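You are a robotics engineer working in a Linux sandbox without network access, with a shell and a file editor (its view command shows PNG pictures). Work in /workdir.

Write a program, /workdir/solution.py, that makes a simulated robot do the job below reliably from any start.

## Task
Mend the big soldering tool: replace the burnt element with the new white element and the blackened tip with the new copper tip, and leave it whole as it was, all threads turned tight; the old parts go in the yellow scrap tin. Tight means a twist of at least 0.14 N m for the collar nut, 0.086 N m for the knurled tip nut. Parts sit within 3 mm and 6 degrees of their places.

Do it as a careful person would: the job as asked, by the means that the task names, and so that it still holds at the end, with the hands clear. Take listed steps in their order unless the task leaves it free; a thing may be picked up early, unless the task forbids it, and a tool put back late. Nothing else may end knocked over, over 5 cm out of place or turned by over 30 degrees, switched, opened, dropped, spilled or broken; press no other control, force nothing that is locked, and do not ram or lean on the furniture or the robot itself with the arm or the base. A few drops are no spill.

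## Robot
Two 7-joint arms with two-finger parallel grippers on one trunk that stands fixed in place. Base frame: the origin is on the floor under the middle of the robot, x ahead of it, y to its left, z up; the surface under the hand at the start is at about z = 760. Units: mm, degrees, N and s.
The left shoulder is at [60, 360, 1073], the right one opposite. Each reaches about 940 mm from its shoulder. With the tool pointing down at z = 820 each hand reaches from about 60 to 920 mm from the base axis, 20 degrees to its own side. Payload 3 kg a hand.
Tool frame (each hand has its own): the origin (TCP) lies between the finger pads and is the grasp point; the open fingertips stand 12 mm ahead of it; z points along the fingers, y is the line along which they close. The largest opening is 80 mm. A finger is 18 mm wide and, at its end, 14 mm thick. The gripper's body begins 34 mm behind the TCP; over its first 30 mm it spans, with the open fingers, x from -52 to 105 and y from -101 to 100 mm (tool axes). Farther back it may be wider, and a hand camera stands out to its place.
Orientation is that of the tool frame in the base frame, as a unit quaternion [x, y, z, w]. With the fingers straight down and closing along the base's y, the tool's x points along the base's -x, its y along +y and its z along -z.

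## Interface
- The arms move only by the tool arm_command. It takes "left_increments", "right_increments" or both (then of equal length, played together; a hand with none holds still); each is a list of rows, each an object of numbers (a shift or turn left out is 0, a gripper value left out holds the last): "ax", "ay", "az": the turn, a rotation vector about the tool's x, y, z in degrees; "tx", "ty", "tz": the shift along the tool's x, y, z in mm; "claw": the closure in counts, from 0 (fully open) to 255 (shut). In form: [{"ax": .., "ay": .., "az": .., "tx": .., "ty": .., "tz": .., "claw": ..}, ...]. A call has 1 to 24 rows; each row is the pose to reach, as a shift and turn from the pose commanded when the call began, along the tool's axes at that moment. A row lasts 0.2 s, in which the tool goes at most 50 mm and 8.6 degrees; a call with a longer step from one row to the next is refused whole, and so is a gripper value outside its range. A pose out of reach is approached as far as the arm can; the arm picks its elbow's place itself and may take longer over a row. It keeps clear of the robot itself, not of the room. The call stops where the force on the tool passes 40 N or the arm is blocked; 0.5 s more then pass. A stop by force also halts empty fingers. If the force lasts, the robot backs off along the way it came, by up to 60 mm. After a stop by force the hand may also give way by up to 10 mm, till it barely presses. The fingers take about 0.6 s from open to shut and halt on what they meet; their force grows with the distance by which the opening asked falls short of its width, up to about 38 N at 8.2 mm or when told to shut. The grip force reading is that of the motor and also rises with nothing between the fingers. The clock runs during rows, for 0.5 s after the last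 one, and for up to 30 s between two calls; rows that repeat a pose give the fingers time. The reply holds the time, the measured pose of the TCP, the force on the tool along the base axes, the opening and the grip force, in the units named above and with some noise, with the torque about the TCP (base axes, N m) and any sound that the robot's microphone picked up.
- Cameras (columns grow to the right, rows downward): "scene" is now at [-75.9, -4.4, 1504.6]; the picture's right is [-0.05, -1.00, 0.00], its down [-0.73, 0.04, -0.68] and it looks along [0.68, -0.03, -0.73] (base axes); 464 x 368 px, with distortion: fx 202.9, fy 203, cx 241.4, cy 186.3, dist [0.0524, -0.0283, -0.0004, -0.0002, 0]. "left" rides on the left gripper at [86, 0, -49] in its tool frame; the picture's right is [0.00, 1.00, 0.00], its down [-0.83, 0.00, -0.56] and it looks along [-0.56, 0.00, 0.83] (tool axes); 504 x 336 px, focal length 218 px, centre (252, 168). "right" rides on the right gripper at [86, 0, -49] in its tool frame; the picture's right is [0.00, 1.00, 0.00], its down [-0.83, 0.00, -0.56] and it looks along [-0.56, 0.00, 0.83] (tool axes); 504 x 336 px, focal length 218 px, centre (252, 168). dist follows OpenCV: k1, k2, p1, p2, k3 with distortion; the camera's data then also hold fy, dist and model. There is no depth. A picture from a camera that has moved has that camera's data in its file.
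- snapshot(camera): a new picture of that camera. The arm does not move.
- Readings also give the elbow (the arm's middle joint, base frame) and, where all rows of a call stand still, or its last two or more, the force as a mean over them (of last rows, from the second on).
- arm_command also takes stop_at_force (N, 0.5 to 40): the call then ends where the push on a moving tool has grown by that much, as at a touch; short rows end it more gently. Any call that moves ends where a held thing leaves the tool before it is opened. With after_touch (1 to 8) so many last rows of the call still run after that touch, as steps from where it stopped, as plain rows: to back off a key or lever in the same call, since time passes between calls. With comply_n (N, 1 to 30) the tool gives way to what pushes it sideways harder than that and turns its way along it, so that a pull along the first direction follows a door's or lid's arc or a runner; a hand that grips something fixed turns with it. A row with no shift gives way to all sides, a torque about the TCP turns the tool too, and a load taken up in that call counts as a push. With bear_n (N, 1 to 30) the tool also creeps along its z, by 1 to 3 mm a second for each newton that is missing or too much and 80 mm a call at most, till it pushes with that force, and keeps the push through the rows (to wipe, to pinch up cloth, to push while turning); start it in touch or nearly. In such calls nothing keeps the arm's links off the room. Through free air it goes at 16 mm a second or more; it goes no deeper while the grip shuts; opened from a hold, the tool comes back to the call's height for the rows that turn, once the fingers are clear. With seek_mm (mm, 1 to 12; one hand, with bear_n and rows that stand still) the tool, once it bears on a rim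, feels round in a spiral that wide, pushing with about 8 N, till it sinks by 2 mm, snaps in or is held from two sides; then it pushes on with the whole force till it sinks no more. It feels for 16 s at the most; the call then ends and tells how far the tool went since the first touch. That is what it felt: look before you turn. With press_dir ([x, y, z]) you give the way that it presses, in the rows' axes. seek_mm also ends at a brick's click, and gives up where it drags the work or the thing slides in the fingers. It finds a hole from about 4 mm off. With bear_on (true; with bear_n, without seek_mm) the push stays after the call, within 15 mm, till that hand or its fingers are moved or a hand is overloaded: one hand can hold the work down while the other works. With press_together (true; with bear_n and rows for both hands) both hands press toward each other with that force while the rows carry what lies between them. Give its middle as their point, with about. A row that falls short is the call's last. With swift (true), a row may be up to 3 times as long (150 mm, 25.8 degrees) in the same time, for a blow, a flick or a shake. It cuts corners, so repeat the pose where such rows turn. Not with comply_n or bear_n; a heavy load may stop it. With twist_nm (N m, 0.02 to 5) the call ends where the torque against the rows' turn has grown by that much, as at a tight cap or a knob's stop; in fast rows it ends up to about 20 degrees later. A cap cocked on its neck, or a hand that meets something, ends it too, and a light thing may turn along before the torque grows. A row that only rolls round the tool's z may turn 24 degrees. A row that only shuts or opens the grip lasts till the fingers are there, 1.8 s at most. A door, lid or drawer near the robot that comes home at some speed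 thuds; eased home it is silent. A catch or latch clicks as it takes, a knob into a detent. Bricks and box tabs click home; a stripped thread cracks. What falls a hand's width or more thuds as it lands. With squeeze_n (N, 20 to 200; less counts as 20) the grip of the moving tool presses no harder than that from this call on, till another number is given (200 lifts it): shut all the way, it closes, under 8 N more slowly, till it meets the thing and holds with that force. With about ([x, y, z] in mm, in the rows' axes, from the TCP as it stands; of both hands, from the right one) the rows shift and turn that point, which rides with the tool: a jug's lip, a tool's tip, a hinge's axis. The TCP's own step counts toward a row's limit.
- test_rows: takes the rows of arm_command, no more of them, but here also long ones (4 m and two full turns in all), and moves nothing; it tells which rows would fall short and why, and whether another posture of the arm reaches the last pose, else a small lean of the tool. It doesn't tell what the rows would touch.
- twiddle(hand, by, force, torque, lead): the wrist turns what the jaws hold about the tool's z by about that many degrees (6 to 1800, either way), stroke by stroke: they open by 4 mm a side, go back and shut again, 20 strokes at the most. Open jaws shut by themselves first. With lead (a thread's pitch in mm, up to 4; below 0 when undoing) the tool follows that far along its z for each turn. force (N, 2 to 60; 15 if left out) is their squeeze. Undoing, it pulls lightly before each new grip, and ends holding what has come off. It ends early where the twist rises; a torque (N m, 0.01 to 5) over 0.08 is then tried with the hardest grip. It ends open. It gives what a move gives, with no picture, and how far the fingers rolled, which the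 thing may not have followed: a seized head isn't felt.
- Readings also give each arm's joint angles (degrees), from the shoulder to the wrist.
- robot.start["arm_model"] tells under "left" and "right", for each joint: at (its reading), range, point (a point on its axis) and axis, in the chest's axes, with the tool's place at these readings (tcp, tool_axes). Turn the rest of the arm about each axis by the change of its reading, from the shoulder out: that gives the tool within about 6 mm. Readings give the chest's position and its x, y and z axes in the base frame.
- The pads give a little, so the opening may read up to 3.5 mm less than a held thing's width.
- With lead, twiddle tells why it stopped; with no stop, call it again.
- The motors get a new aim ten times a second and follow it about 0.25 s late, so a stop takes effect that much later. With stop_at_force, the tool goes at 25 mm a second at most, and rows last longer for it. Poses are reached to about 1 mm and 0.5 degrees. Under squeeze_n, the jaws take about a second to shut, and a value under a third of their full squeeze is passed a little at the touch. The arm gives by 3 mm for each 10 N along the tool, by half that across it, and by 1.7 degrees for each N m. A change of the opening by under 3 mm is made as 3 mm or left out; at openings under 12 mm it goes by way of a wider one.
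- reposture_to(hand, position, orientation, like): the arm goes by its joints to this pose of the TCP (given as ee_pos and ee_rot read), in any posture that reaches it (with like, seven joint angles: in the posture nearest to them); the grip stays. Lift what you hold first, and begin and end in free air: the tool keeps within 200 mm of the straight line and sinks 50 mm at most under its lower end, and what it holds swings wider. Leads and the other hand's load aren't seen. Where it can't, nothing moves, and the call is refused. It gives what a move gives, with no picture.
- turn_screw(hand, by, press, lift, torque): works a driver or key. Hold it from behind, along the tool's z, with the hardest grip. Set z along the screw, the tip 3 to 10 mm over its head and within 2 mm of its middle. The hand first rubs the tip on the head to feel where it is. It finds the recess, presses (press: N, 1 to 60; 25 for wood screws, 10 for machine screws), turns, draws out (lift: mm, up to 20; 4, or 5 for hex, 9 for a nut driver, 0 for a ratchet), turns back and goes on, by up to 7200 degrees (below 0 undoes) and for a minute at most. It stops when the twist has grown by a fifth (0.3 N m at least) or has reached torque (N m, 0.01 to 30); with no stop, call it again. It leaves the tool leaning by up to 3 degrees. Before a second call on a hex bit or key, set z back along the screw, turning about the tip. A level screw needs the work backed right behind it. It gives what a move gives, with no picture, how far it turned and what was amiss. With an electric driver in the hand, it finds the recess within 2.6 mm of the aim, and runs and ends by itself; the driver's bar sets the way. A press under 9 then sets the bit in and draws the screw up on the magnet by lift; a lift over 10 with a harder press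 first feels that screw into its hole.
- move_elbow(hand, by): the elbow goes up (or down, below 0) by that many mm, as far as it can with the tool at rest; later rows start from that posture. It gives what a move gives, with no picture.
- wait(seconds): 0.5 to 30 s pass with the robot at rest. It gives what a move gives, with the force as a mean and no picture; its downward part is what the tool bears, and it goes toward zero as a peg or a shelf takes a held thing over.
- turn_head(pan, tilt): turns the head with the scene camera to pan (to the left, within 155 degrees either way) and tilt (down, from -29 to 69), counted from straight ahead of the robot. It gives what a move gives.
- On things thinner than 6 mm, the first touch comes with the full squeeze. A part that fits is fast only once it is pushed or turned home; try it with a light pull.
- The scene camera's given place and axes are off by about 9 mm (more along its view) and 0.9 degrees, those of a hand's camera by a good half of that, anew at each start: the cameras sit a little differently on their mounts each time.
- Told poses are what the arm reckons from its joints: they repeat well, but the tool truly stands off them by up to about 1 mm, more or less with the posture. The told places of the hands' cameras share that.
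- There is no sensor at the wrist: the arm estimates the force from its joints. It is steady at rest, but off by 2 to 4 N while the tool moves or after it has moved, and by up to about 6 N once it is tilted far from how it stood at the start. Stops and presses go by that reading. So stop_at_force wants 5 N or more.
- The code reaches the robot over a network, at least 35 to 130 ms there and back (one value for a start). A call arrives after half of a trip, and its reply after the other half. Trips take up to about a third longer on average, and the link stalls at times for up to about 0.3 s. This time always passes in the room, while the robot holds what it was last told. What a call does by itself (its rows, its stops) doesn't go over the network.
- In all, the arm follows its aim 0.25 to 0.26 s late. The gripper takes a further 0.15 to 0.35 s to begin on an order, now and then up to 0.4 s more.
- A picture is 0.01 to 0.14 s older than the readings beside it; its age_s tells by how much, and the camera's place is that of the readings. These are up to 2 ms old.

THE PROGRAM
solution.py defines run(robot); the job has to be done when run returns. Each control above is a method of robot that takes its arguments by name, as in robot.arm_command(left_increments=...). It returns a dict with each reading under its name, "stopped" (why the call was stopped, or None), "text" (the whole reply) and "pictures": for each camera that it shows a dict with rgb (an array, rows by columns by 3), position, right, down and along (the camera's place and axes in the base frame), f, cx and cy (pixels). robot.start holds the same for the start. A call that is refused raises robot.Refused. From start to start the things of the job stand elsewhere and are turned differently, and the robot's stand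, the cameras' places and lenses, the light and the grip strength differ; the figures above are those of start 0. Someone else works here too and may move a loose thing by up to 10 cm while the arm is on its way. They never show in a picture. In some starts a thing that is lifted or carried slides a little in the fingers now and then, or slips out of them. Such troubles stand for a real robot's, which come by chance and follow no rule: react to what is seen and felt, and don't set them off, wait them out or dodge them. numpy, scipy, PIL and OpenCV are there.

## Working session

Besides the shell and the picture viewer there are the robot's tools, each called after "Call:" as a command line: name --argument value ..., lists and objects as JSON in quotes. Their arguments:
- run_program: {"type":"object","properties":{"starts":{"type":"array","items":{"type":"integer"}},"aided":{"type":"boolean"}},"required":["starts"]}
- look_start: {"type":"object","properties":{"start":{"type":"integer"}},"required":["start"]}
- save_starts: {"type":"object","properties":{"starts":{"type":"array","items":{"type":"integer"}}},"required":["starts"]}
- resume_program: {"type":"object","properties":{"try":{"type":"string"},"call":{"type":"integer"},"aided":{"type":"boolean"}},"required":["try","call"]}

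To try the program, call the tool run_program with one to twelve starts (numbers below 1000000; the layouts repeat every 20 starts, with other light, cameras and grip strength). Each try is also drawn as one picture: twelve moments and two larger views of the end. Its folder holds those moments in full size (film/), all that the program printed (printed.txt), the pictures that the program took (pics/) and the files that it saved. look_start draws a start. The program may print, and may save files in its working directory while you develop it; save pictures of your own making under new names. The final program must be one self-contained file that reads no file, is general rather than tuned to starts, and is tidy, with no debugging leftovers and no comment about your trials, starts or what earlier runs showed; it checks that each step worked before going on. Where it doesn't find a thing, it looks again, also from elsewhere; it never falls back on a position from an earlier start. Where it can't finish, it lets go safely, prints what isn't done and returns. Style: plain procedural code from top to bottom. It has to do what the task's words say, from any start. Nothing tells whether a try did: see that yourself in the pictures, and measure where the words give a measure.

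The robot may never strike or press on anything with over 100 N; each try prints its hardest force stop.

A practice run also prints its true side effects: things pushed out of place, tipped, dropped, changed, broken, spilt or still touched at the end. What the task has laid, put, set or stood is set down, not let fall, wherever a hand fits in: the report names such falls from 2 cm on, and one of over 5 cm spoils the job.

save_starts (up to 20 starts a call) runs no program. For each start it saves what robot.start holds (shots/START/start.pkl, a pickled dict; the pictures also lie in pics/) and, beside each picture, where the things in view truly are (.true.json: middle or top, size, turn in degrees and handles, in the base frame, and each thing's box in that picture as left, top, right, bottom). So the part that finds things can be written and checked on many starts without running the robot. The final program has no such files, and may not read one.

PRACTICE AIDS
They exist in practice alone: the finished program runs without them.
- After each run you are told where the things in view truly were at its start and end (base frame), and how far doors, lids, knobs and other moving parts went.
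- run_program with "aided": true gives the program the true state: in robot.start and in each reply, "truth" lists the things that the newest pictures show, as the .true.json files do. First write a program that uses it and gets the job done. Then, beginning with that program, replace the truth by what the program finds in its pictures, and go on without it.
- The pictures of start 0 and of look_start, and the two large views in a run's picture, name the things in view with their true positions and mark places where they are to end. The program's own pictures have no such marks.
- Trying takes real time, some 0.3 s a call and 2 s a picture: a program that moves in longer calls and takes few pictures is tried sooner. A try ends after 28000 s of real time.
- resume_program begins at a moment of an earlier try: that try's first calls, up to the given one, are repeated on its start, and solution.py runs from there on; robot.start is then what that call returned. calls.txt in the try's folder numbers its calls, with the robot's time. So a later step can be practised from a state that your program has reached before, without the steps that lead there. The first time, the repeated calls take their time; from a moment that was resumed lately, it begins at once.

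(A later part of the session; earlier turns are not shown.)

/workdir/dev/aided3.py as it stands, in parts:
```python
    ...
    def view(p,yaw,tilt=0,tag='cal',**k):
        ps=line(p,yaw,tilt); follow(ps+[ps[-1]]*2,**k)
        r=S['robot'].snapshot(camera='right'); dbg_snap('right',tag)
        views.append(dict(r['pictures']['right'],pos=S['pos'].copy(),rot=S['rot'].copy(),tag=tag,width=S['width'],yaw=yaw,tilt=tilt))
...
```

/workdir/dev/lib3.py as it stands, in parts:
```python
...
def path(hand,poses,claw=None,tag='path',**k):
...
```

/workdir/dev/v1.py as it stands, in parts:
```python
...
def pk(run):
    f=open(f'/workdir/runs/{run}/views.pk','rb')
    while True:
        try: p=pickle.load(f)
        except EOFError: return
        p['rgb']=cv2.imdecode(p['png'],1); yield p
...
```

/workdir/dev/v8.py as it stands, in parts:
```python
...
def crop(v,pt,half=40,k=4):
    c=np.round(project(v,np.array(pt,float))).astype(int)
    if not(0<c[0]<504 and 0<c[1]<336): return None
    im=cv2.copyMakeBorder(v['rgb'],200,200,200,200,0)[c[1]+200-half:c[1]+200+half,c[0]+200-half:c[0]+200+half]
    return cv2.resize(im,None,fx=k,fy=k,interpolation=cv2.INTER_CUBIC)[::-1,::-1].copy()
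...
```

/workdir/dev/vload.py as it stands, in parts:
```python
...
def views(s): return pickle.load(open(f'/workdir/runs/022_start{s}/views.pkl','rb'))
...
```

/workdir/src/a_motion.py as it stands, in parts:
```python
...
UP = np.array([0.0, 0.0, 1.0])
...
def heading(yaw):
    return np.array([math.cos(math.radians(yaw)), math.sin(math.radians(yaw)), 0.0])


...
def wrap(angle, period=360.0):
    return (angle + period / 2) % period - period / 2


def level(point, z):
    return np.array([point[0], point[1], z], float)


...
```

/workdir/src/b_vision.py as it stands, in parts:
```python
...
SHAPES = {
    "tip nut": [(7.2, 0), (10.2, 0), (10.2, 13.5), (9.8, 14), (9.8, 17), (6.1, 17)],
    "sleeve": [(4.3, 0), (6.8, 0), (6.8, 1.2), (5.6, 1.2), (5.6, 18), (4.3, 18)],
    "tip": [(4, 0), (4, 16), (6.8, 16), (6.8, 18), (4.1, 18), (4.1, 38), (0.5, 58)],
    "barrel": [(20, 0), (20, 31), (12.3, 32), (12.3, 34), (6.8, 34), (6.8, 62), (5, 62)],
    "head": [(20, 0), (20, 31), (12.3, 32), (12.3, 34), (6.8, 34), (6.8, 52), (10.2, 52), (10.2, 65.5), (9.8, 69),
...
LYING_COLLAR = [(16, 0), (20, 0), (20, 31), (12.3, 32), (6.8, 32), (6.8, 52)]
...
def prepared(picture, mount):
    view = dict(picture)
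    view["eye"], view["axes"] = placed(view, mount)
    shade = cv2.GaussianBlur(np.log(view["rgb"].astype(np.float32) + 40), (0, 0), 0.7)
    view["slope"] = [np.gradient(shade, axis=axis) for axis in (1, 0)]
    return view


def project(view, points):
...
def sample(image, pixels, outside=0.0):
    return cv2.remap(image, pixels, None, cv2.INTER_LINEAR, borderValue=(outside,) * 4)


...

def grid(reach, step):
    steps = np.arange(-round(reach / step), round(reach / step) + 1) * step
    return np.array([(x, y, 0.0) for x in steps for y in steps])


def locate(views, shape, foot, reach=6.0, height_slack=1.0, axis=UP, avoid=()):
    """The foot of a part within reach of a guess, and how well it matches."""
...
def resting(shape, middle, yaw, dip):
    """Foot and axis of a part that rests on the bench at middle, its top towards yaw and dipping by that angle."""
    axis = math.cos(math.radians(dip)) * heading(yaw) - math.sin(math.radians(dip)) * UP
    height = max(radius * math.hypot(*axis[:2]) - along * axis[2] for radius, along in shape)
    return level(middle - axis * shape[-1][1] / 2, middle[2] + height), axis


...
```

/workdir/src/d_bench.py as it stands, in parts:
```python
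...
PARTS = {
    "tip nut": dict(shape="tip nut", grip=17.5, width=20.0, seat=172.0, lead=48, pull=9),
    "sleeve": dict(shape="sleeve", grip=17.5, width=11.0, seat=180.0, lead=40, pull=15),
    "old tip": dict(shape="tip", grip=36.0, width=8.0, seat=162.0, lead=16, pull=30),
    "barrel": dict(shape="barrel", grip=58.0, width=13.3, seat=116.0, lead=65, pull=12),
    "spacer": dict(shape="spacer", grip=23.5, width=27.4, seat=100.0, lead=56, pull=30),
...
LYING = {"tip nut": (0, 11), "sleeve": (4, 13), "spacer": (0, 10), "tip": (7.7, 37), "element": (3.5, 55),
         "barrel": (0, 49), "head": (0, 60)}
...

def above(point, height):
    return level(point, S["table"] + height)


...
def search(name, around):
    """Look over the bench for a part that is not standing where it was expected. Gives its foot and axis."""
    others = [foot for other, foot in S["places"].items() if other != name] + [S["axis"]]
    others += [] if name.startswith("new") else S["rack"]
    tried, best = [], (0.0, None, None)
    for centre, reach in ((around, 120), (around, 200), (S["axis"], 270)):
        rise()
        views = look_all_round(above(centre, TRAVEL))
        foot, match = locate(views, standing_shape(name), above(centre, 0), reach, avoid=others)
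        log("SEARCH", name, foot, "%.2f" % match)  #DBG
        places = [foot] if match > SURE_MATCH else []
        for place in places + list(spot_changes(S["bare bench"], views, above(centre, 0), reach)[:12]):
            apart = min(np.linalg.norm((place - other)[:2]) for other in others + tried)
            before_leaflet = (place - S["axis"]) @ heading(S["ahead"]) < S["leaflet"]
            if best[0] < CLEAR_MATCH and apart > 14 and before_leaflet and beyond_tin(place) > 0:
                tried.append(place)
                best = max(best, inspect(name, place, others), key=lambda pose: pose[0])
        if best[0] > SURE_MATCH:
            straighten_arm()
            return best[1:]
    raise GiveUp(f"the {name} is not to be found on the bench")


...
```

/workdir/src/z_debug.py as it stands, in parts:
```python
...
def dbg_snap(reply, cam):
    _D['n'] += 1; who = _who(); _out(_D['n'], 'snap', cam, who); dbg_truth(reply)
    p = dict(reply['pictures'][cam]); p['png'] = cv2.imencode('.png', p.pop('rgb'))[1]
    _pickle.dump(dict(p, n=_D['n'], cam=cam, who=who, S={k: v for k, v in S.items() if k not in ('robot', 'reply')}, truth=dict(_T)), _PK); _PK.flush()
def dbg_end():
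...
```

```bash
cd /workdir && du -sh runs/048*; df -h . | tail -1; sed -i "s/if k not in ('robot', 'reply')}/if k not in ('robot', 'reply', 'bare bench')}/" src/z_debug.py; cat > dev/slim.py <<'EOF'
from v1 import *
for d in sys.argv[1:]:
    f=open(f'/workdir/runs/{d}/views.pk','rb'); g=open(f'/workdir/runs/{d}/views2.pk','wb')
    while True:
        try: p=pickle.load(f)
        except EOFError: break
        p['S'].pop('bare bench',None); pickle.dump(p,g)
    g.close(); os.replace(f'/workdir/runs/{d}/views2.pk',f'/workdir/runs/{d}/views.pk')
EOF
cd dev && python3 slim.py 048_start200 048_start201 048_start202 048_start204; du -sh ../runs/048*; cat v8.py | head -20;  grep -E "^  # (TEST|FORCED|DROPPED|PINCH|STOOD|GIVEUP|MAKE|MISSED|STUCK)" ../runs/048_start201/log.txt | cut -c1-150
```

```text
14G	runs/048_start200
9.2G	runs/048_start201
5.4G	runs/048_start202
5.0G	runs/048_start204
/dev/vda        252G   39G   44G  47% /
184M	../runs/048_start200
126M	../runs/048_start201
78M	../runs/048_start202
73M	../runs/048_start204
from v1 import *
def mount_of(run):
    fs=sorted(int(os.path.basename(f).split('_')[0]) for f in glob.glob(f'/workdir/runs/{run}/pics/*_right.png'))[1:11]
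    return calibrate([runpic(run,n) for n in fs])[0]
def crop(v,pt,half=40,k=4):
    c=np.round(project(v,np.array(pt,float))).astype(int)
    if not(0<c[0]<504 and 0<c[1]<336): return None
    im=cv2.copyMakeBorder(v['rgb'],200,200,200,200,0)[c[1]+200-half:c[1]+200+half,c[0]+200-half:c[0]+200+half]
    return cv2.resize(im,None,fx=k,fy=k,interpolation=cv2.INTER_CUBIC)[::-1,::-1].copy()
if __name__=='__main__':
    ims=[]
    for run,nm in (('042_start121','knurled tip nut'),('036_start60','ceramic spacer'),('040_start87','ceramic spacer')):
        o=[]
        for p in pk(run):
            x=p['truth'].get(nm)
            if x and 60<x['tilt']<200 and x['n']==p['n']:
                v=prepared(p,p['S']['mount']); d=np.linalg.norm(v['eye']-x['centre']); im=crop(v,x['centre'],half=int(4200/d),k=1)
                if im is not None: o.append((d,p['n'],cv2.resize(im,(240,240),interpolation=cv2.INTER_CUBIC),x))
        o.sort(key=lambda e:e[0]); print(run,[(round(e[0]),e[1]) for e in o[:12]], o[0][3] if o else '')
        ims+=[e[2] for e in o[:12:2]]
  # TEST tip nut
  # FORCED SLIP tip nut 5
  # DROPPED tip nut [ 327.4 -157.4 1036.5] true [ -24.4  -32.6 -280.5] yaw -24 tilt 90
  # PINCH tip nut -1.9 20.5 59.99999999999999 -48.0
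  # DROPPED tip nut [ 324.5 -162.2 1036.1] true [   0.5 -160.8 -319.1] yaw 69 tilt 109
  # TESTFAIL tip nut GiveUp('the tip nut is not to be found on the bench')
  # TEST sleeve
  # FORCED SLIP sleeve 23
  # DROPPED sleeve [ 360.7 -187.  1036.3] true [ 127.3  -21.  -280.3] yaw 20 tilt 93
  # MAKE ROOM sleeve []
  # TESTFAIL sleeve GiveUp('there is no room for the hand round the sleeve')
  # TEST new tip
  # FORCED SLIP new tip 16
  # DROPPED new tip [ 616.4    6.5 1036.3] true [  45.6  -16.5 -282.3] yaw 96 tilt 96
  # TESTFAIL new tip GiveUp('a move was stopped: stopped in row 6 (right hand): the force on the tool passed its limit at 40 N (the readings are from 
  # TEST barrel
  # FORCED SLIP barrel 18
  # DROPPED barrel [ 358.4 -186.3 1036.3] true [ -73.4   -4.7 -282.3] yaw -83 tilt 92
  # PINCH barrel -3.4 12.5 5.999999999999972 1.0
  # STOOD barrel 53.7 (np.float64(50.781126673519275), 0.0) 123.46847435775081 -68.0 true [ 3.  -5.5 -5. ] yaw 13 tilt 24
  # TESTOK barrel
  # TEST spacer
  # FORCED SLIP spacer 8
  # DROPPED spacer [ 319.6 -100.9 1035.7] true [  47.4   25.9 -275.7] yaw -67 tilt 180
  # PINCH spacer -1.6 28.1 120.0 -48.0
  # STOOD spacer 15.8 (np.float64(16.588260611547533), 0.0) -56.53152564224919 32.0 true [-0.7 -0.3 -2.2] yaw 90 tilt 100
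  # MAKE ROOM spacer ['barrel', 'spacer']
  # PINCH spacer -2.0 28.9 120.0 20.0
  # STOOD spacer 15.1 (16.0, 0.0) 93.46847435775081 -48.0 true [-0.5  0.1 -2.3] yaw -67 tilt 20
  # TESTOK spacer
  # TEST new element
  # FORCED SLIP new element 16
  # DROPPED new element [ 587.1  -20.8 1035.6] true [  58.9   18.8 -281.6] yaw -57 tilt 94
  # MAKE ROOM new element []
  # TESTFAIL new element GiveUp('there is no room for the hand round the new element')
```

```bash
cd /workdir && grep -A14 -m1 "# PINCH tip nut" runs/048_start201/log.txt | cut -c1-200; echo; grep -A12 "# PINCH tip nut -1.2" runs/048_start204/log.txt | cut -c1-200
```

```text
  # PINCH tip nut -1.9 20.5 59.99999999999999 -48.0
176 stand_up<find_again<take p 306.4,-188.3,815 y60 t-48 e -0.3,-0.4,-0.1 er 0.1,0.3,-0.1 F -1.1,-0.2,-0.4 M 0.03,0.09,0.1 w 20.5 g 34.3 J -62,-53,112,140,32,76,-47
      T knurled:304,-190,796-825/-30/91
177 stand_up<find_again<take p 306.9,-188.8,966.2 y60 t-48 e 0.2,-0.9,0.2 er 0.1,0.3,-0.1 F -0.4,-1.2,-0.7 M 0.12,0.19,-0.03 w 20.5 g 34.4 J -44,-48,85,140,18,92,-48
      T knurled:305,-191,947-976/-30/91
178 rise<stand_up<find_again p 307.3,-188.1,1036.4 y60 t0 e 0.6,-0.2,0.4 er 0.2,0.3,0 F 0,2,-1 M -0.13,0.12,-0.2 w 20.5 g 35.2 J -15,-62,46,160,41,77,-61
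      T knurled:308,-187,1015-1047/0/43
179 lean_in<stand_up<find_again p 324.5,-162.2,1036.1 y112 t0 e 0,0,0 er 0,0,0 F -1.6,-0.3,-0.9 M -0.01,-0.15,0.03 w 0.0 g 27.3 J -8,-50,42,157,34,68,-103
     | heard: thud, thud
     | stopped in row 8 (right hand): the held thing left the tool; the commanded pose is now the measured one
      T knurled:325,-323,717-750/69/109
  # DROPPED tip nut [ 324.5 -162.2 1036.1] true [   0.5 -160.8 -319.1] yaw 69 tilt 109
180 jaws<transfer<_test p 324.5,-162.6,1035.9 y112 t0 e 0,-0.4,-0.2 er -0,0,-0.2 F -1.9,0,-0.5 M 0.04,-0.25,-0.11 w 36.1 g 0.0 J -8,-50,42,157,34,68,-103
     | heard: thud, thud, thud, thud
      T knurled:-425,-1237,11-37/-147/143

  # PINCH tip nut -1.2 20.2 -60.0 32.0
448 stand_up<find_again<take p 429.6,-193.2,814.7 y-60 t32 e 0,0,-0.3 er 0.1,0.2,0.1 F -1.5,-2.8,-0.4 M 0.39,-0.34,0 w 20.2 g 26.2 J -71,-38,115,153,9,20,97
      T knurled:430,-193,800-817/-123/180
449 stand_up<find_again<take p 430.3,-192.9,965.2 y-60 t32 e 0.7,0.3,0 er 0,0.3,0 F 0,-2.3,-0.3 M 0.39,-0.17,-0.14 w 20.2 g 27.1 J -36,-38,74,153,6,42,88
      T knurled:430,-193,950-967/-123/180
450 rise<stand_up<find_again p 431.4,-192.3,1036 y-60 t0 e 1.8,0.9,0.8 er 0.1,0.1,0.3 F -0.4,-1.9,0.1 M 0.23,-0.34,-0.1 w 20.2 g 27.1 J -20,-30,43,146,23,59,66
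      T knurled:430,-190,1016-1045/-126/148
451 lean_in<stand_up<find_again p 431.7,-191.4,1035 y86 t0 e 1.2,0.5,-0.2 er -0.3,0.2,-0.3 F -0.8,-0.1,0.2 M 0.03,-0.22,-0.04 w 20.2 g 27.3 J 6,-23,18,147,8,55,-68
      T knurled:431,-195,1015-1044/19/147
452 lean_in<stand_up<find_again p 431.7,-191.4,1035.6 y105 t-0 e 0,0,0 er 0,0,0 F -0.1,-1.4,0.8 M 0.21,-0.06,0.01 w 0.0 g 18.6 J 10,-22,15,147,6,55,-86
     | heard: thud, thud, thud
     | stopped in row 3 (right hand): the held thing left the tool; the commanded pose is now the measured one
      T knurled:346,-606,389-417/-15/38
```

```bash
cd /workdir
cd dev && cat > v12.py <<'EOF'
from v8 import *
NM={'tip nut':'knurled tip nut','sleeve':'tip sleeve','old tip':'blackened tip','barrel':'steel barrel','spacer':'ceramic spacer','old element':'burnt element','new element':'white element','new tip':'copper tip'}
def groups(run):
    "inspect view groups with the true part near their centre"
    g=[]
    for p in pk(run):
        if 'inspect' in p['who']:
            g.append(p)
            if len(g)==4:
                c=np.mean([q['S']['pos'] for q in g],0)
                for k,n in NM.items():
                    x=g[-1]['truth'].get(n)
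                    if x and k in g[-1]['S']['fallen'] and np.linalg.norm((c-x['centre'])[:2])<32 and 740<x['centre'][2]<800: yield k,x,c,g
                g=[]
if __name__=='__main__':
    out=[]
    for run in sys.argv[1:]:
        for k,x,c,g in groups(run):
            out.append((run,k,x,c,[{a:b for a,b in p.items() if a not in('truth','png')} for p in g])); print(len(out)-1,run,k,x['centre'],x['yaw'],x['tilt'],c)
    pickle.dump(out,open('/tmp/groups.pk','wb'))
EOF
python3 v12.py 048_start200 048_start201 048_start202 048_start204
```

```text
0 048_start200 sleeve [333.0, -217.0, 766.0] -97.0 93 [ 334.3  -213.12  853.62]
1 048_start200 sleeve [333.0, -217.0, 766.0] -97.0 93 [ 334.35 -232.9   854.18]
2 048_start200 sleeve [392.0, -221.0, 766.0] -155.0 93 [ 393.52 -218.35  853.42]
3 048_start200 new tip [630.0, -47.0, 765.0] -23.0 97 [630.88 -37.55 934.28]
4 048_start200 new tip [630.0, -47.0, 765.0] -23.0 97 [623.28 -57.75 934.5 ]
5 048_start200 barrel [456.0, -288.0, 791.0] -104.0 0 [ 453.68 -286.82  854.65]
6 048_start200 spacer [441.0, -154.0, 768.0] -55.0 180 [ 439.18 -154.25  889.6 ]
7 048_start200 new tip [630.0, -47.0, 765.0] -23.0 97 [622.8  -56.83 934.85]
8 048_start200 new tip [630.0, -47.0, 765.0] -23.0 97 [632.65 -35.17 889.6 ]
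9 048_start200 new element [643.0, -112.0, 778.0] -89.0 118 [ 646.77 -115.07  934.65]
10 048_start200 new tip [630.0, -47.0, 765.0] -23.0 97 [639.32 -20.68 854.6 ]
11 048_start201 tip nut [303.0, -190.0, 770.0] -24.0 90 [ 305.8  -190.15  855.65]
12 048_start201 sleeve [488.0, -208.0, 766.0] 20.0 93 [ 481.27 -207.65 1035.55]
13 048_start201 barrel [285.0, -191.0, 774.0] -83.0 92 [ 295.35 -189.45  856.03]
14 048_start201 barrel [346.0, -168.0, 791.0] 11.0 0 [ 325.95 -185.32  856.  ]
15 048_start201 spacer [319.0, -104.0, 774.0] 33.0 90 [322.48 -78.93 856.7 ]
16 048_start201 spacer [319.0, -104.0, 774.0] 33.0 90 [296.2  -87.05 856.58]
17 048_start202 tip nut [507.0, -197.0, 768.0] -105.0 0 [ 506.48 -196.53 1036.17]
18 048_start202 new tip [527.0, 112.0, 765.0] -27.0 96 [ 513.75   95.92 1036.5 ]
19 048_start202 barrel [484.0, -226.0, 791.0] -69.0 0 [ 482.93 -226.53  855.95]
20 048_start202 spacer [366.0, -186.0, 768.0] -99.0 0 [ 366.   -186.03  855.95]
21 048_start204 tip nut [546.0, -151.0, 770.0] 35.0 90 [ 542.35 -152.65  964.55]
22 048_start204 tip nut [490.0, -108.0, 770.0] 28.0 90 [ 488.93 -109.12  965.6 ]
23 048_start204 tip nut [487.0, -110.0, 770.0] 60.0 90 [ 485.2  -111.07  965.25]
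24 048_start204 tip nut [487.0, -110.0, 770.0] 30.0 90 [ 487.23 -108.82  965.67]
25 048_start204 tip nut [430.0, -192.0, 768.0] -157.0 180 [ 428.77 -192.53  854.73]
26 048_start204 tip nut [439.0, -192.0, 770.0] 25.0 90 [ 437.8  -192.97  855.2 ]
27 048_start204 tip nut [433.0, -196.0, 773.0] -121.0 171 [ 430.5  -193.28  855.23]
```

```bash
cd /workdir/dev && cat > v13.py <<'EOF'
from v8 import *
G=pickle.load(open('/tmp/groups.pk','rb'))
rows=[]
for i in map(int,sys.argv[1:]):
    run,k,x,c,g=G[i]; o=[]
    for p in g:
        v=prepared(p,p['S']['mount']); d=np.linalg.norm(v['eye']-x['centre']); im=crop(v,x['centre'],half=int((4200 if k in('tip nut','sleeve','spacer') else 9500)/d),k=1)
        o.append(cv2.resize(im,(200,200),interpolation=cv2.INTER_CUBIC) if im is not None else np.zeros((200,200,3),np.uint8))
    rows.append(np.hstack(o))
if len(rows)%2: rows.append(rows[0]*0)
cv2.imwrite('/tmp/m.png',np.vstack([np.hstack(rows[i:i+2]) for i in range(0,len(rows),2)])[...,::-1])
EOF
python3 v13.py 0 2 11 26 22 25 15 6 10 13
```

```text
(no output)
```

View /tmp/m.png

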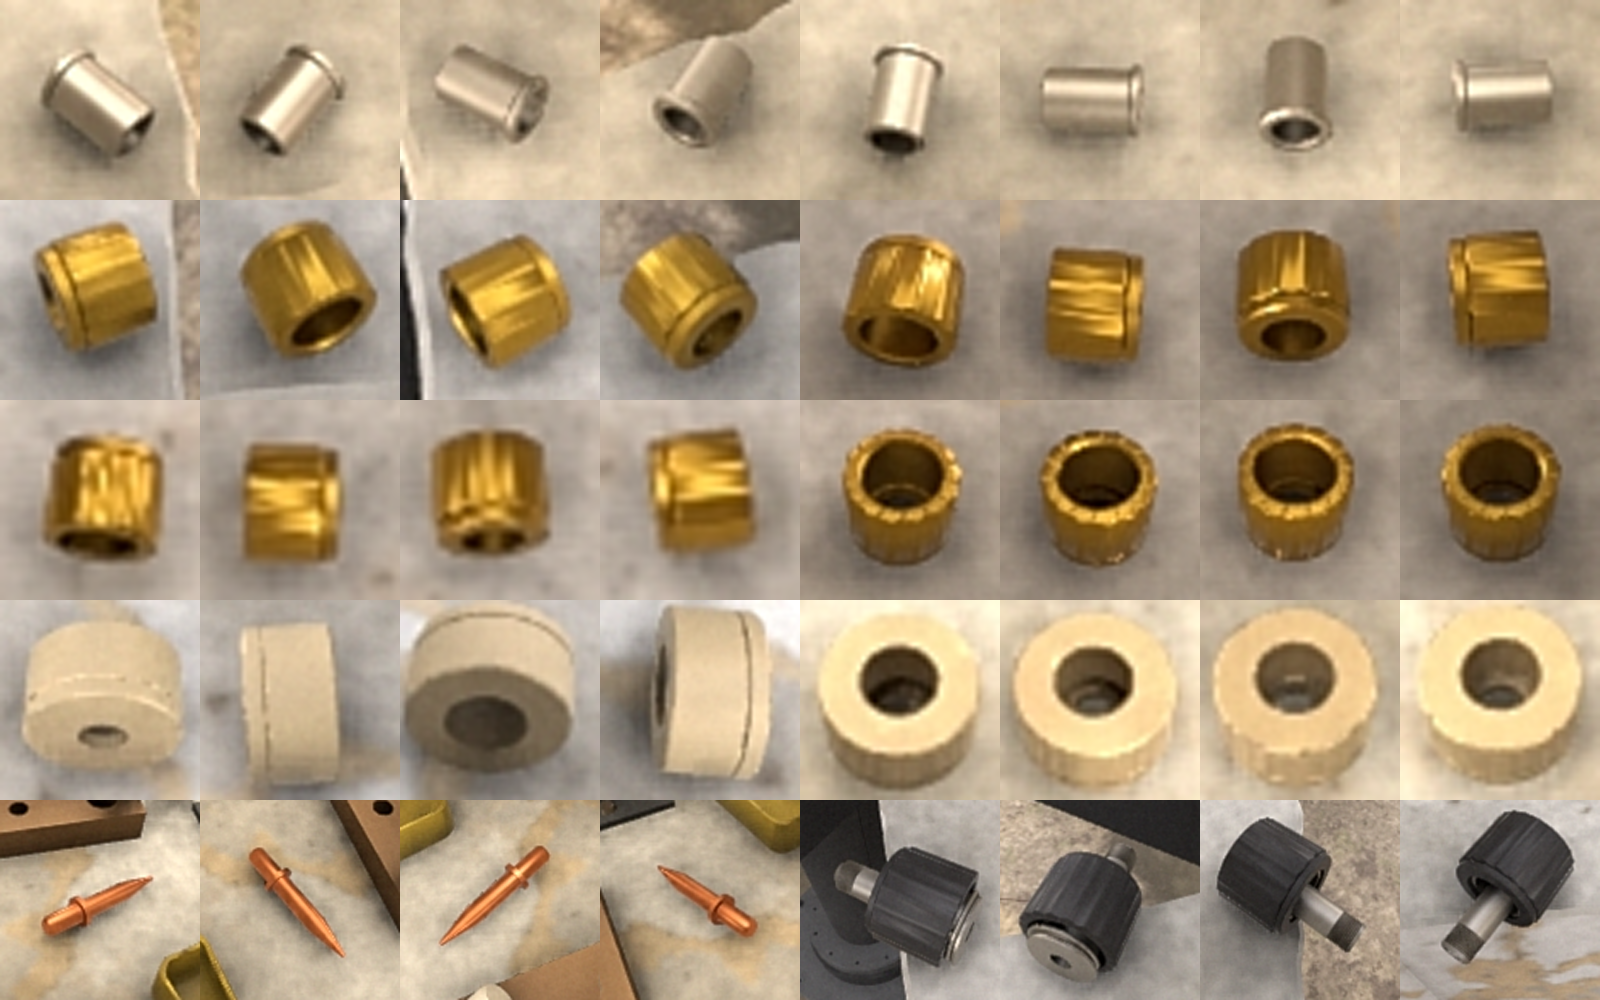

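```bash
cd /workdir/dev && cat > v14.py <<'EOF'
from v8 import *
log=lambda *a:0
src=open('/workdir/src/d_bench.py').read(); exec(src[:src.index('def above')])
G=pickle.load(open('/tmp/groups.pk','rb'))
def explained(view, shape, foot, axis, middle, radius):
    """How much of the picture round middle is explained by flat colours for ground, side, end face and bore."""
    k=3
    frame = np.linalg.svd(axis[None])[2][1:]
    angle = np.linspace(0, 2*np.pi, 32, endpoint=False)
    circle = np.c_[np.cos(angle), np.sin(angle)] @ frame
    half = int(radius*view["f"]/np.linalg.norm(view["eye"]-middle))+1
    centre = project(view, middle)
    patch = cv2.getRectSubPix(np.log(view["rgb"].astype(np.float32)+40).mean(2), (2*half,2*half), tuple(map(float,centre)))
    patch = np.dstack([cv2.getRectSubPix(np.log(view["rgb"][...,c].astype(np.float32)+40), (2*half,2*half), tuple(map(float,centre))) for c in range(3)])
    patch = cv2.resize(patch,None,fx=k,fy=k)
    rings = [np.round((project(view, foot+h*axis+r*circle)-centre+half)*k-.5).astype(np.int32) for r,h in shape]
    labels = np.zeros(patch.shape[:2],np.uint8)
    for a,b in zip(rings,rings[1:]): cv2.fillConvexPoly(labels, cv2.convexHull(np.vstack([a,b])),1)
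    rise=(view["eye"]-foot)@axis
    if rise<0 or rise>shape[-1][1]:
        e=(1,0) if rise<0 else (-2,-1)
        cv2.fillConvexPoly(labels,rings[e[0]],2); cv2.fillConvexPoly(labels,rings[e[1]],3)
    res=sum(((patch[labels==l]-patch[labels==l].mean(0))**2).sum() for l in np.unique(labels))
    return 1-res/((patch-patch.mean((0,1)))**2).sum()
def hyps(name,views,place):
    sh=SHAPES[PARTS[name]['shape']]; length=sh[-1][1]; dip=LYING[PARTS[name]['shape']][0]
    ly=LYING_COLLAR if name in('barrel','head') else sh
    step, reach = (6, 35) if length > 30 else (15, 16)
    def fit(shape,yaw,dip,mid,reach):
        foot,axis=resting(shape,mid,yaw,dip); foot,m=locate(views,shape,foot,reach,axis=axis); return m,foot,axis,shape,yaw
    out=[fit(sh,0,-90,place,reach),fit(sh,0,90,place,reach)]
    b=max((fit(ly,y,dip,place,reach) for y in range(0,360,step)),key=lambda e:e[0])
    mid=level(b[1]+b[2]*ly[-1][1]/2,place[2])
    for flip in (0,180):
        out.append(max((fit(ly,b[4]+flip+d*step/4,dip,mid,4) for d in range(-3,4)),key=lambda e:e[0]))
    return out,mid
if __name__=='__main__':
  for i in (map(int,sys.argv[1:]) if sys.argv[1:] else range(len(G))):
    run,k,x,c,g=G[i]; V=[prepared(p,p['S']['mount']) for p in g]; place=level(x['centre'],g[0]['S']['table'])+[3,-2,0]
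    H,mid=hyps(k,V,place); sh=SHAPES[PARTS[k]['shape']]; rad=math.hypot(max(r for r,h in sh),sh[-1][1]/2)+2
    b=max(H,key=lambda e:e[0]); mid=b[1]+b[2]*b[3][-1][1]/2
    print(i,k,'h%d'%(c[2]-760),'true %d/%d'%(wrap(x['yaw']-90),x['tilt']),*['| %s %.2f %.2f'%(n,h[0],np.mean([explained(v,h[3],h[1],h[2],mid,rad) for v in V])) for n,h in zip(('up','down','%d'%wrap(H[2][4]),'%d'%wrap(H[3][4])),H)],flush=True)
EOF
time python3 v14.py 0 2 6 11 12 15 17 20 21 22 23 24 25 26 27 3 10 13 18 5
```

```text
0 sleeve h93 true 173/93 | up 0.11 0.12 | down 0.07 0.10 | 168 0.31 0.33 | -7 0.21 0.29
2 sleeve h93 true 115/93 | up 0.13 0.21 | down 0.09 0.25 | 112 0.29 0.37 | -63 0.23 0.36
6 spacer h129 true -145/180 | up 0.24 0.45 | down 0.41 0.81 | -150 0.12 0.09 | 30 0.11 0.09
11 tip nut h95 true -114/90 | up 0.20 0.52 | down 0.26 0.57 | 67 0.39 0.68 | -112 0.33 0.66
12 sleeve h275 true -70/93 | up 0.08 0.04 | down 0.07 0.17 | 135 0.21 0.17 | -33 0.10 0.18
15 spacer h96 true -57/90 | up 0.11 0.30 | down 0.11 0.35 | -56 0.34 0.44 | 123 0.28 0.41
17 tip nut h276 true 165/0 | up 0.51 0.76 | down 0.50 0.60 | -41 0.21 0.30 | 138 0.20 0.29
20 spacer h95 true 171/0 | up 0.39 0.69 | down 0.23 0.32 | -138 0.12 0.05 | 45 0.11 0.05
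21 tip nut h204 true -55/90 | up 0.31 0.53 | down 0.37 0.52 | -56 0.33 0.55 | 123 0.31 0.55
22 tip nut h205 true -62/90 | up 0.34 0.63 | down 0.39 0.61 | -60 0.31 0.69 | 116 0.30 0.69
23 tip nut h205 true -30/90 | up 0.29 0.56 | down 0.34 0.57 | 60 0.33 0.54 | -120 0.28 0.55
24 tip nut h205 true -60/90 | up 0.35 0.63 | down 0.39 0.63 | -56 0.33 0.68 | 123 0.31 0.68
25 tip nut h94 true 113/180 | up 0.38 0.72 | down 0.48 0.85 | 138 0.23 0.55 | -45 0.21 0.47
26 tip nut h95 true -65/90 | up 0.25 0.64 | down 0.30 0.64 | -63 0.34 0.67 | 116 0.30 0.65
27 tip nut h95 true 149/171 | up 0.40 0.71 | down 0.48 0.85 | 45 0.23 0.54 | -142 0.21 0.48
3 new tip h174 true -113/97 | up 0.26 0.03 | down 0.16 0.03 | -112 0.25 0.00 | 67 0.11 0.00
10 new tip h94 true -113/97 | up 0.08 0.00 | down 0.07 0.00 | -112 0.31 0.25 | 67 0.12 0.13
13 barrel h96 true -173/92 | up 0.08 0.38 | down 0.08 0.01 | -171 0.30 0.39 | 9 0.08 0.28
18 new tip h276 true -117/96 | up 0.14 0.00 | down 0.09 0.00 | 57 0.16 0.38 | -121 0.09 0.19
5 barrel h94 true 166/0 | up 0.47 0.64 | down 0.10 0.18 | 24 0.12 0.44 | -151 0.06 0.12
real	3m25.828s
user	3m28.701s
sys	0m2.666s
```

```bash
cd /workdir/dev && cat > v15.py <<'EOF'
from v14 import *
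def bore_match(views, shape, foot, axis, w=0.9):
    across = np.linalg.svd(axis[None])[2][1:]
    ring = np.array([heading(turn)[:2] for turn in range(0, 360, 10)]) @ across
    matches = []
    for view in views:
        shade = np.log(view["rgb"].astype(np.float32).mean(2) + 40)
        for (radius, height), way in ((shape[0], -axis), (shape[-1], axis)):
            sight = view["eye"] - foot - height * axis
            if sight @ way > 0.25 * np.linalg.norm(sight):
                inner, outer = (sample(shade, project(view, foot + height * axis + (radius + d) * ring[None])) for d in (-w, w))
                matches.append(np.tanh(4*(outer - inner)).mean())
    return np.mean(matches) if matches else 0
C='/tmp/hyps.pk'; HH=pickle.load(open(C,'rb')) if os.path.exists(C) else {}
for i in (0,2,6,11,12,15,17,20,21,22,23,24,25,26,27):
    run,k,x,c,g=G[i]; V=[prepared(p,p['S']['mount']) for p in g]; place=level(x['centre'],g[0]['S']['table'])+[3,-2,0]
    if i not in HH: HH[i]=hyps(k,V,place)[0]
    H=HH[i]
    print(i,k,'h%d'%(c[2]-760),'true %d/%d'%(wrap(x['yaw']-90),x['tilt']),*['| %s %.2f %.2f %.2f'%(n,h[0],bore_match(V,h[3],h[1],h[2]),bore_match(V,h[3],h[1],h[2],1.5)) for n,h in zip(('up','down','%d'%wrap(H[2][4]),'%d'%wrap(H[3][4])),H)],flush=True)
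pickle.dump(HH,open(C,'wb'))
EOF
time python3 v15.py
```

```text
0 sleeve h93 true 173/93 | up 0.11 -0.03 -0.06 | down 0.07 0.01 -0.02 | 168 0.31 0.62 0.69 | -7 0.21 0.62 0.75
2 sleeve h93 true 115/93 | up 0.13 0.16 0.23 | down 0.09 0.17 0.22 | 112 0.29 0.95 0.98 | -63 0.23 0.81 0.93
6 spacer h129 true -145/180 | up 0.24 0.05 0.29 | down 0.41 0.99 1.00 | -150 0.12 -0.24 -0.29 | 30 0.11 -0.02 -0.06
11 tip nut h95 true -114/90 | up 0.20 -0.33 -0.40 | down 0.26 -0.04 -0.07 | 67 0.39 0.84 0.90 | -112 0.33 0.62 0.84
12 sleeve h275 true -70/93 | up 0.08 0.02 0.05 | down 0.07 -0.07 -0.12 | 135 0.21 0.00 0.00 | -33 0.10 0.03 0.04
15 spacer h96 true -57/90 | up 0.11 0.03 0.03 | down 0.11 0.04 0.03 | -56 0.34 0.80 0.83 | 123 0.28 -0.04 -0.01
17 tip nut h276 true 165/0 | up 0.51 0.95 0.98 | down 0.50 0.56 0.84 | -41 0.21 0.00 0.00 | 138 0.20 0.00 0.00
20 spacer h95 true 171/0 | up 0.39 0.99 1.00 | down 0.23 -0.01 0.09 | -138 0.12 -0.12 -0.17 | 45 0.11 -0.11 -0.16
21 tip nut h204 true -55/90 | up 0.31 -0.24 -0.35 | down 0.37 -0.31 -0.44 | -56 0.33 0.76 0.87 | 123 0.31 0.60 0.79
22 tip nut h205 true -62/90 | up 0.34 -0.33 -0.43 | down 0.39 -0.23 -0.31 | -60 0.31 0.77 0.89 | 116 0.30 0.65 0.84
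23 tip nut h205 true -30/90 | up 0.29 -0.03 -0.08 | down 0.34 -0.21 -0.31 | 60 0.33 0.25 0.34 | -120 0.28 0.16 0.27
24 tip nut h205 true -60/90 | up 0.35 -0.33 -0.45 | down 0.39 -0.23 -0.29 | -56 0.33 0.67 0.80 | 123 0.31 0.52 0.70
25 tip nut h94 true 113/180 | up 0.38 0.36 0.63 | down 0.48 0.97 0.99 | 138 0.23 0.14 0.17 | -45 0.21 0.15 0.26
26 tip nut h95 true -65/90 | up 0.25 -0.20 -0.24 | down 0.30 -0.16 -0.19 | -63 0.34 0.74 0.75 | 116 0.30 0.33 0.62
27 tip nut h95 true 149/171 | up 0.40 0.39 0.65 | down 0.48 0.98 0.99 | 45 0.23 0.10 0.20 | -142 0.21 0.09 0.16
real	1m2.206s
user	1m2.020s
sys	0m2.493s
```

```bash
cd /workdir
grep -B7 -A0 "TESTFAIL spacer" runs/048_start200/log.txt | cut -c1-210; echo; grep -A16 "TESTFAIL spacer" runs/048_start200/log.txt | grep -E "line [0-9]+, in" | cut -c1-120 | tail -5; echo; grep -B5 "TESTFAIL tip nut" runs/048_start204/log.txt | cut -c1-210; cat dev/kin.py | head -50
```

```text
997 jaws<pinch<stand_up p 439.2,-154.4,1034.5 y198 t0 e -1.1,-0.3,-0.1 er -0.1,-0,0.1 F -1.4,0,2.1 M -0.06,-0.03,-0.22 w 43.4 g 0.1 J 23,-18,5,143,2,54,-172
998 lean_in<pinch<stand_up p 439.5,-154.4,1034.8 y52 t0 e -0.7,-0.6,0.2 er -0.1,0.1,-0 F -0.4,0.8,1.5 M -0.15,0.06,-0.1 w 43.4 g 0.0 J 5,-19,23,143,9,55,-30
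999 lean_in<pinch<stand_up p 439.2,-154.1,1034.8 y30 t0 e -1,-0.3,0.2 er -0.1,0.1,0 F -1.8,1.1,2.8 M -0.29,-0.03,-0.12 w 43.4 g 0.0 J -0,-20,28,143,11,55,-10
1000 lean_in<pinch<stand_up p 439.3,-153.9,964.5 y30 t32 e -0.9,-0.1,-0.1 er -0.1,-0.1,-0.3 F -2.8,-1.6,2.4 M -0.14,-0.06,-0.14 w 43.4 g 0.0 J 29,-13,10,165,43,-4,-35
1001 lean_in<pinch<stand_up p 440.4,-154.1,833 y30 t32 e 0.2,-0.3,2.4 er -0.1,0.3,-0.1 F -0.3,-0.4,2 M -0.16,0.14,-0.17 w 43.4 g 0.0 J 28,18,-0,164,-3,-33,0
1002 settle<pinch<stand_up p 440.2,-153.8,832.9 y30 t32 e 0,-0,22.3 er -0.2,0.3,-0 F -0.4,-0.4,1.8 M -0.16,0.11,-0.17 w 43.4 g 0.1 J 28,18,-0,164,-3,-33,0
     | right hand out of reach, approached as far as the arm can: row 1 (row 1: joint 6 at its end (1 is at the shoul
  # TESTFAIL spacer GiveUp('a move was stopped: out of reach')

  File "solution.py", line 1187, in transfer
  File "solution.py", line 974, in take
  File "solution.py", line 963, in find_again
  File "solution.py", line 919, in stand_up
  File "solution.py", line 897, in pinch

591 rise<inspect<search p 372.1,-147,1035 y200 t0 e 0.1,-0.9,-0.2 er 0.1,-0.1,-0 F -0.5,-0.9,-0.1 M 0.19,-0.17,-0.15 w 35.9 g 0.0 J -103,36,139,151,-26,61,-145
  # INSPECT tip nut [ 372.  -146.1  760.2] 95 up 0.04 last 0.02 0.06 [ 367.1 -148.8  770.4] 135/-0; 0.05 [ 357.  -139.1  770.2] -45/-0; 0.04 [ 360.7 -137.1  760.1] 0/-90; true [  128. -1975.    -4.] yaw -90 til
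592 look_all_round<inspect<search p 553.2,36,1035 y50 t0 e 0,-0.3,-0.2 er -0.2,0.2,0.1 F -1,-1.6,0.6 M 0.09,-0.31,-0.06 w 35.9 g 0.0 J -102,-22,136,102,17,64,-22
593 look_all_round<inspect<search p 662,146,1034.2 y-55 t0 e -18,-17.9,-1 er 0,0,14.1 F -1.1,-0.7,1.8 M 0.06,-0.15,-0.13 w 35.9 g 0.2 J -129,-66,135,26,41,94,74
     | right hand out of reach, approached as far as the arm can: row 13 (row 13: the arm is stretched; short by 12.0
  # TESTFAIL tip nut GiveUp('a move was stopped: out of reach')
import numpy as np,pickle,math
from scipy.spatial.transform import Rotation as Rot
np.set_printoptions(precision=1,suppress=True,linewidth=200)
def rod(a,t):
    K=np.array([[0,-a[2],a[1]],[a[2],0,-a[0]],[-a[1],a[0],0]]);return np.eye(3)+math.sin(t)*K+(1-math.cos(t))*K@K
class Arm:
    def __init__(s,m,chest):
        s.at=np.array(m['at']);s.rng=np.array(m['range']);s.pt=np.array(m['point'])+chest;s.ax=np.array(m['axis']);s.ax/=np.linalg.norm(s.ax,axis=1)[:,None]
        s.tcp=np.array(m['tcp'])+chest;s.R=np.array(m['tool_axes']).T
    def fk(s,q):
        R=np.eye(3);t=np.zeros(3);P=[];A=[]
        for i in range(7):
            P.append(R@s.pt[i]+t);A.append(R@s.ax[i])
            Q=rod(s.ax[i],math.radians(q[i]-s.at[i]));t=R@(s.pt[i]-Q@s.pt[i])+t;R=R@Q
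        return R@s.tcp+t,R@s.R,np.array(P),np.array(A)
    def ik(s,p,R,q,w=0.0,n=60,ref=None):
        q=np.array(q,float);mid=s.rng.mean(1);half=(s.rng[:,1]-s.rng[:,0])/2
        for it in range(n):
            x,X,P,A=s.fk(q)
            e=np.r_[(p-x)/300,Rot.from_matrix(R@X.T).as_rotvec()]
            J=np.vstack([np.cross(A,x-P).T/300,A.T])
            Ji=J.T@np.linalg.inv(J@J.T+1e-3*np.eye(6))
            g=-w*((q-mid)/half)**5 if ref is None else -w*np.radians(q-ref)
            d=Ji@e+(np.eye(7)-Ji@J)@g*(it<n-8)
            d*=min(1,.4/max(1e-9,np.abs(d).max()))
            q=np.clip(q+np.degrees(d),s.rng[:,0],s.rng[:,1])
        return q,np.linalg.norm(e)
def down(yaw,tilt=0):
    return Rot.from_euler('z',yaw,degrees=True).as_matrix()@Rot.from_euler('y',-tilt,degrees=True).as_matrix()@np.diag([-1.,1,-1])
d=pickle.load(open('/workdir/shots/2/start.pkl','rb'))
ARM={h:Arm(d['arm_model'][h],np.array(d['chest position'])) for h in('left','right')}
```

```bash
cd /workdir && python3 - <<'EOF'
import re
p='src/b_vision.py'; s=open(p).read()
s=s.replace('''def grid(reach, step):''','''def bore_match(views, shape, foot, axis=UP):
    """How clearly the ends of a ring show its dark bore: 0 or less not at all, 1 throughout."""
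    ring = np.array([heading(turn)[:2] for turn in range(0, 360, 10)]) @ np.linalg.svd(axis[None])[2][1:]
    matches = []
    for view in views:
        shade = np.log(view["rgb"].astype(np.float32).mean(2) + 40)
        for (radius, height), way in ((shape[0], -axis), (shape[-1], axis)):
            middle = foot + height * axis
            if (view["eye"] - middle) @ way > 0.25 * np.linalg.norm(view["eye"] - middle):
                inner, outer = (sample(shade, project(view, middle + (radius + side) * ring[None]))
                                for side in (-0.9, 0.9))
                matches.append(np.tanh(4 * (outer - inner)).mean())
    return float(np.mean(matches or 0))


def grid(reach, step):''')
open(p,'w').write(s)
EOF
cd dev && cat > v16.py <<'EOF'
from v12 import *
import collections
D=collections.defaultdict(list)
for d in sorted(glob.glob('/workdir/runs/04[1345]_*')):
    prev=None
    for p in pk(os.path.basename(d)):
        if 'measure' in p['who'] or 'find_again' in p['who'] and 'search' not in p['who']:
            if prev is not None and p['n']-prev['n']<=3 and p['S']['pos'][2]<prev['S']['pos'][2]-10:
                V=[prepared(q,q['S']['mount']) for q in (prev,p)]
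                for k in ('tip nut','sleeve','spacer'):
                    x=p['truth'].get(NM[k])
                    if x and x['tilt']<5 and x['centre'][2]<780 and np.linalg.norm((p['S']['pos']-x['centre'])[:2])<5:
                        f,m=locate(V,SHAPES[k],level(x['centre'],p['S']['table']),4); D[k].append((round(bore_match(V,SHAPES[k],f),2),round(m,2)))
            prev=p
for k,v in D.items(): print(k,len(v),sorted(v)[:8])
EOF
python3 v16.py
```

```text
spacer 31 [(0.94, 0.41), (0.96, 0.41), (0.97, 0.36), (0.97, 0.39), (0.97, 0.39), (0.98, 0.39), (0.99, 0.35), (0.99, 0.37)]
sleeve 30 [(0.74, 0.3), (0.86, 0.3), (0.91, 0.33), (0.96, 0.43), (0.96, 0.45), (0.98, 0.42), (0.98, 0.43), (0.99, 0.38)]
tip nut 30 [(0.87, 0.44), (0.94, 0.47), (0.94, 0.48), (0.95, 0.45), (0.96, 0.49), (0.96, 0.5), (0.97, 0.45), (0.97, 0.46)]
```

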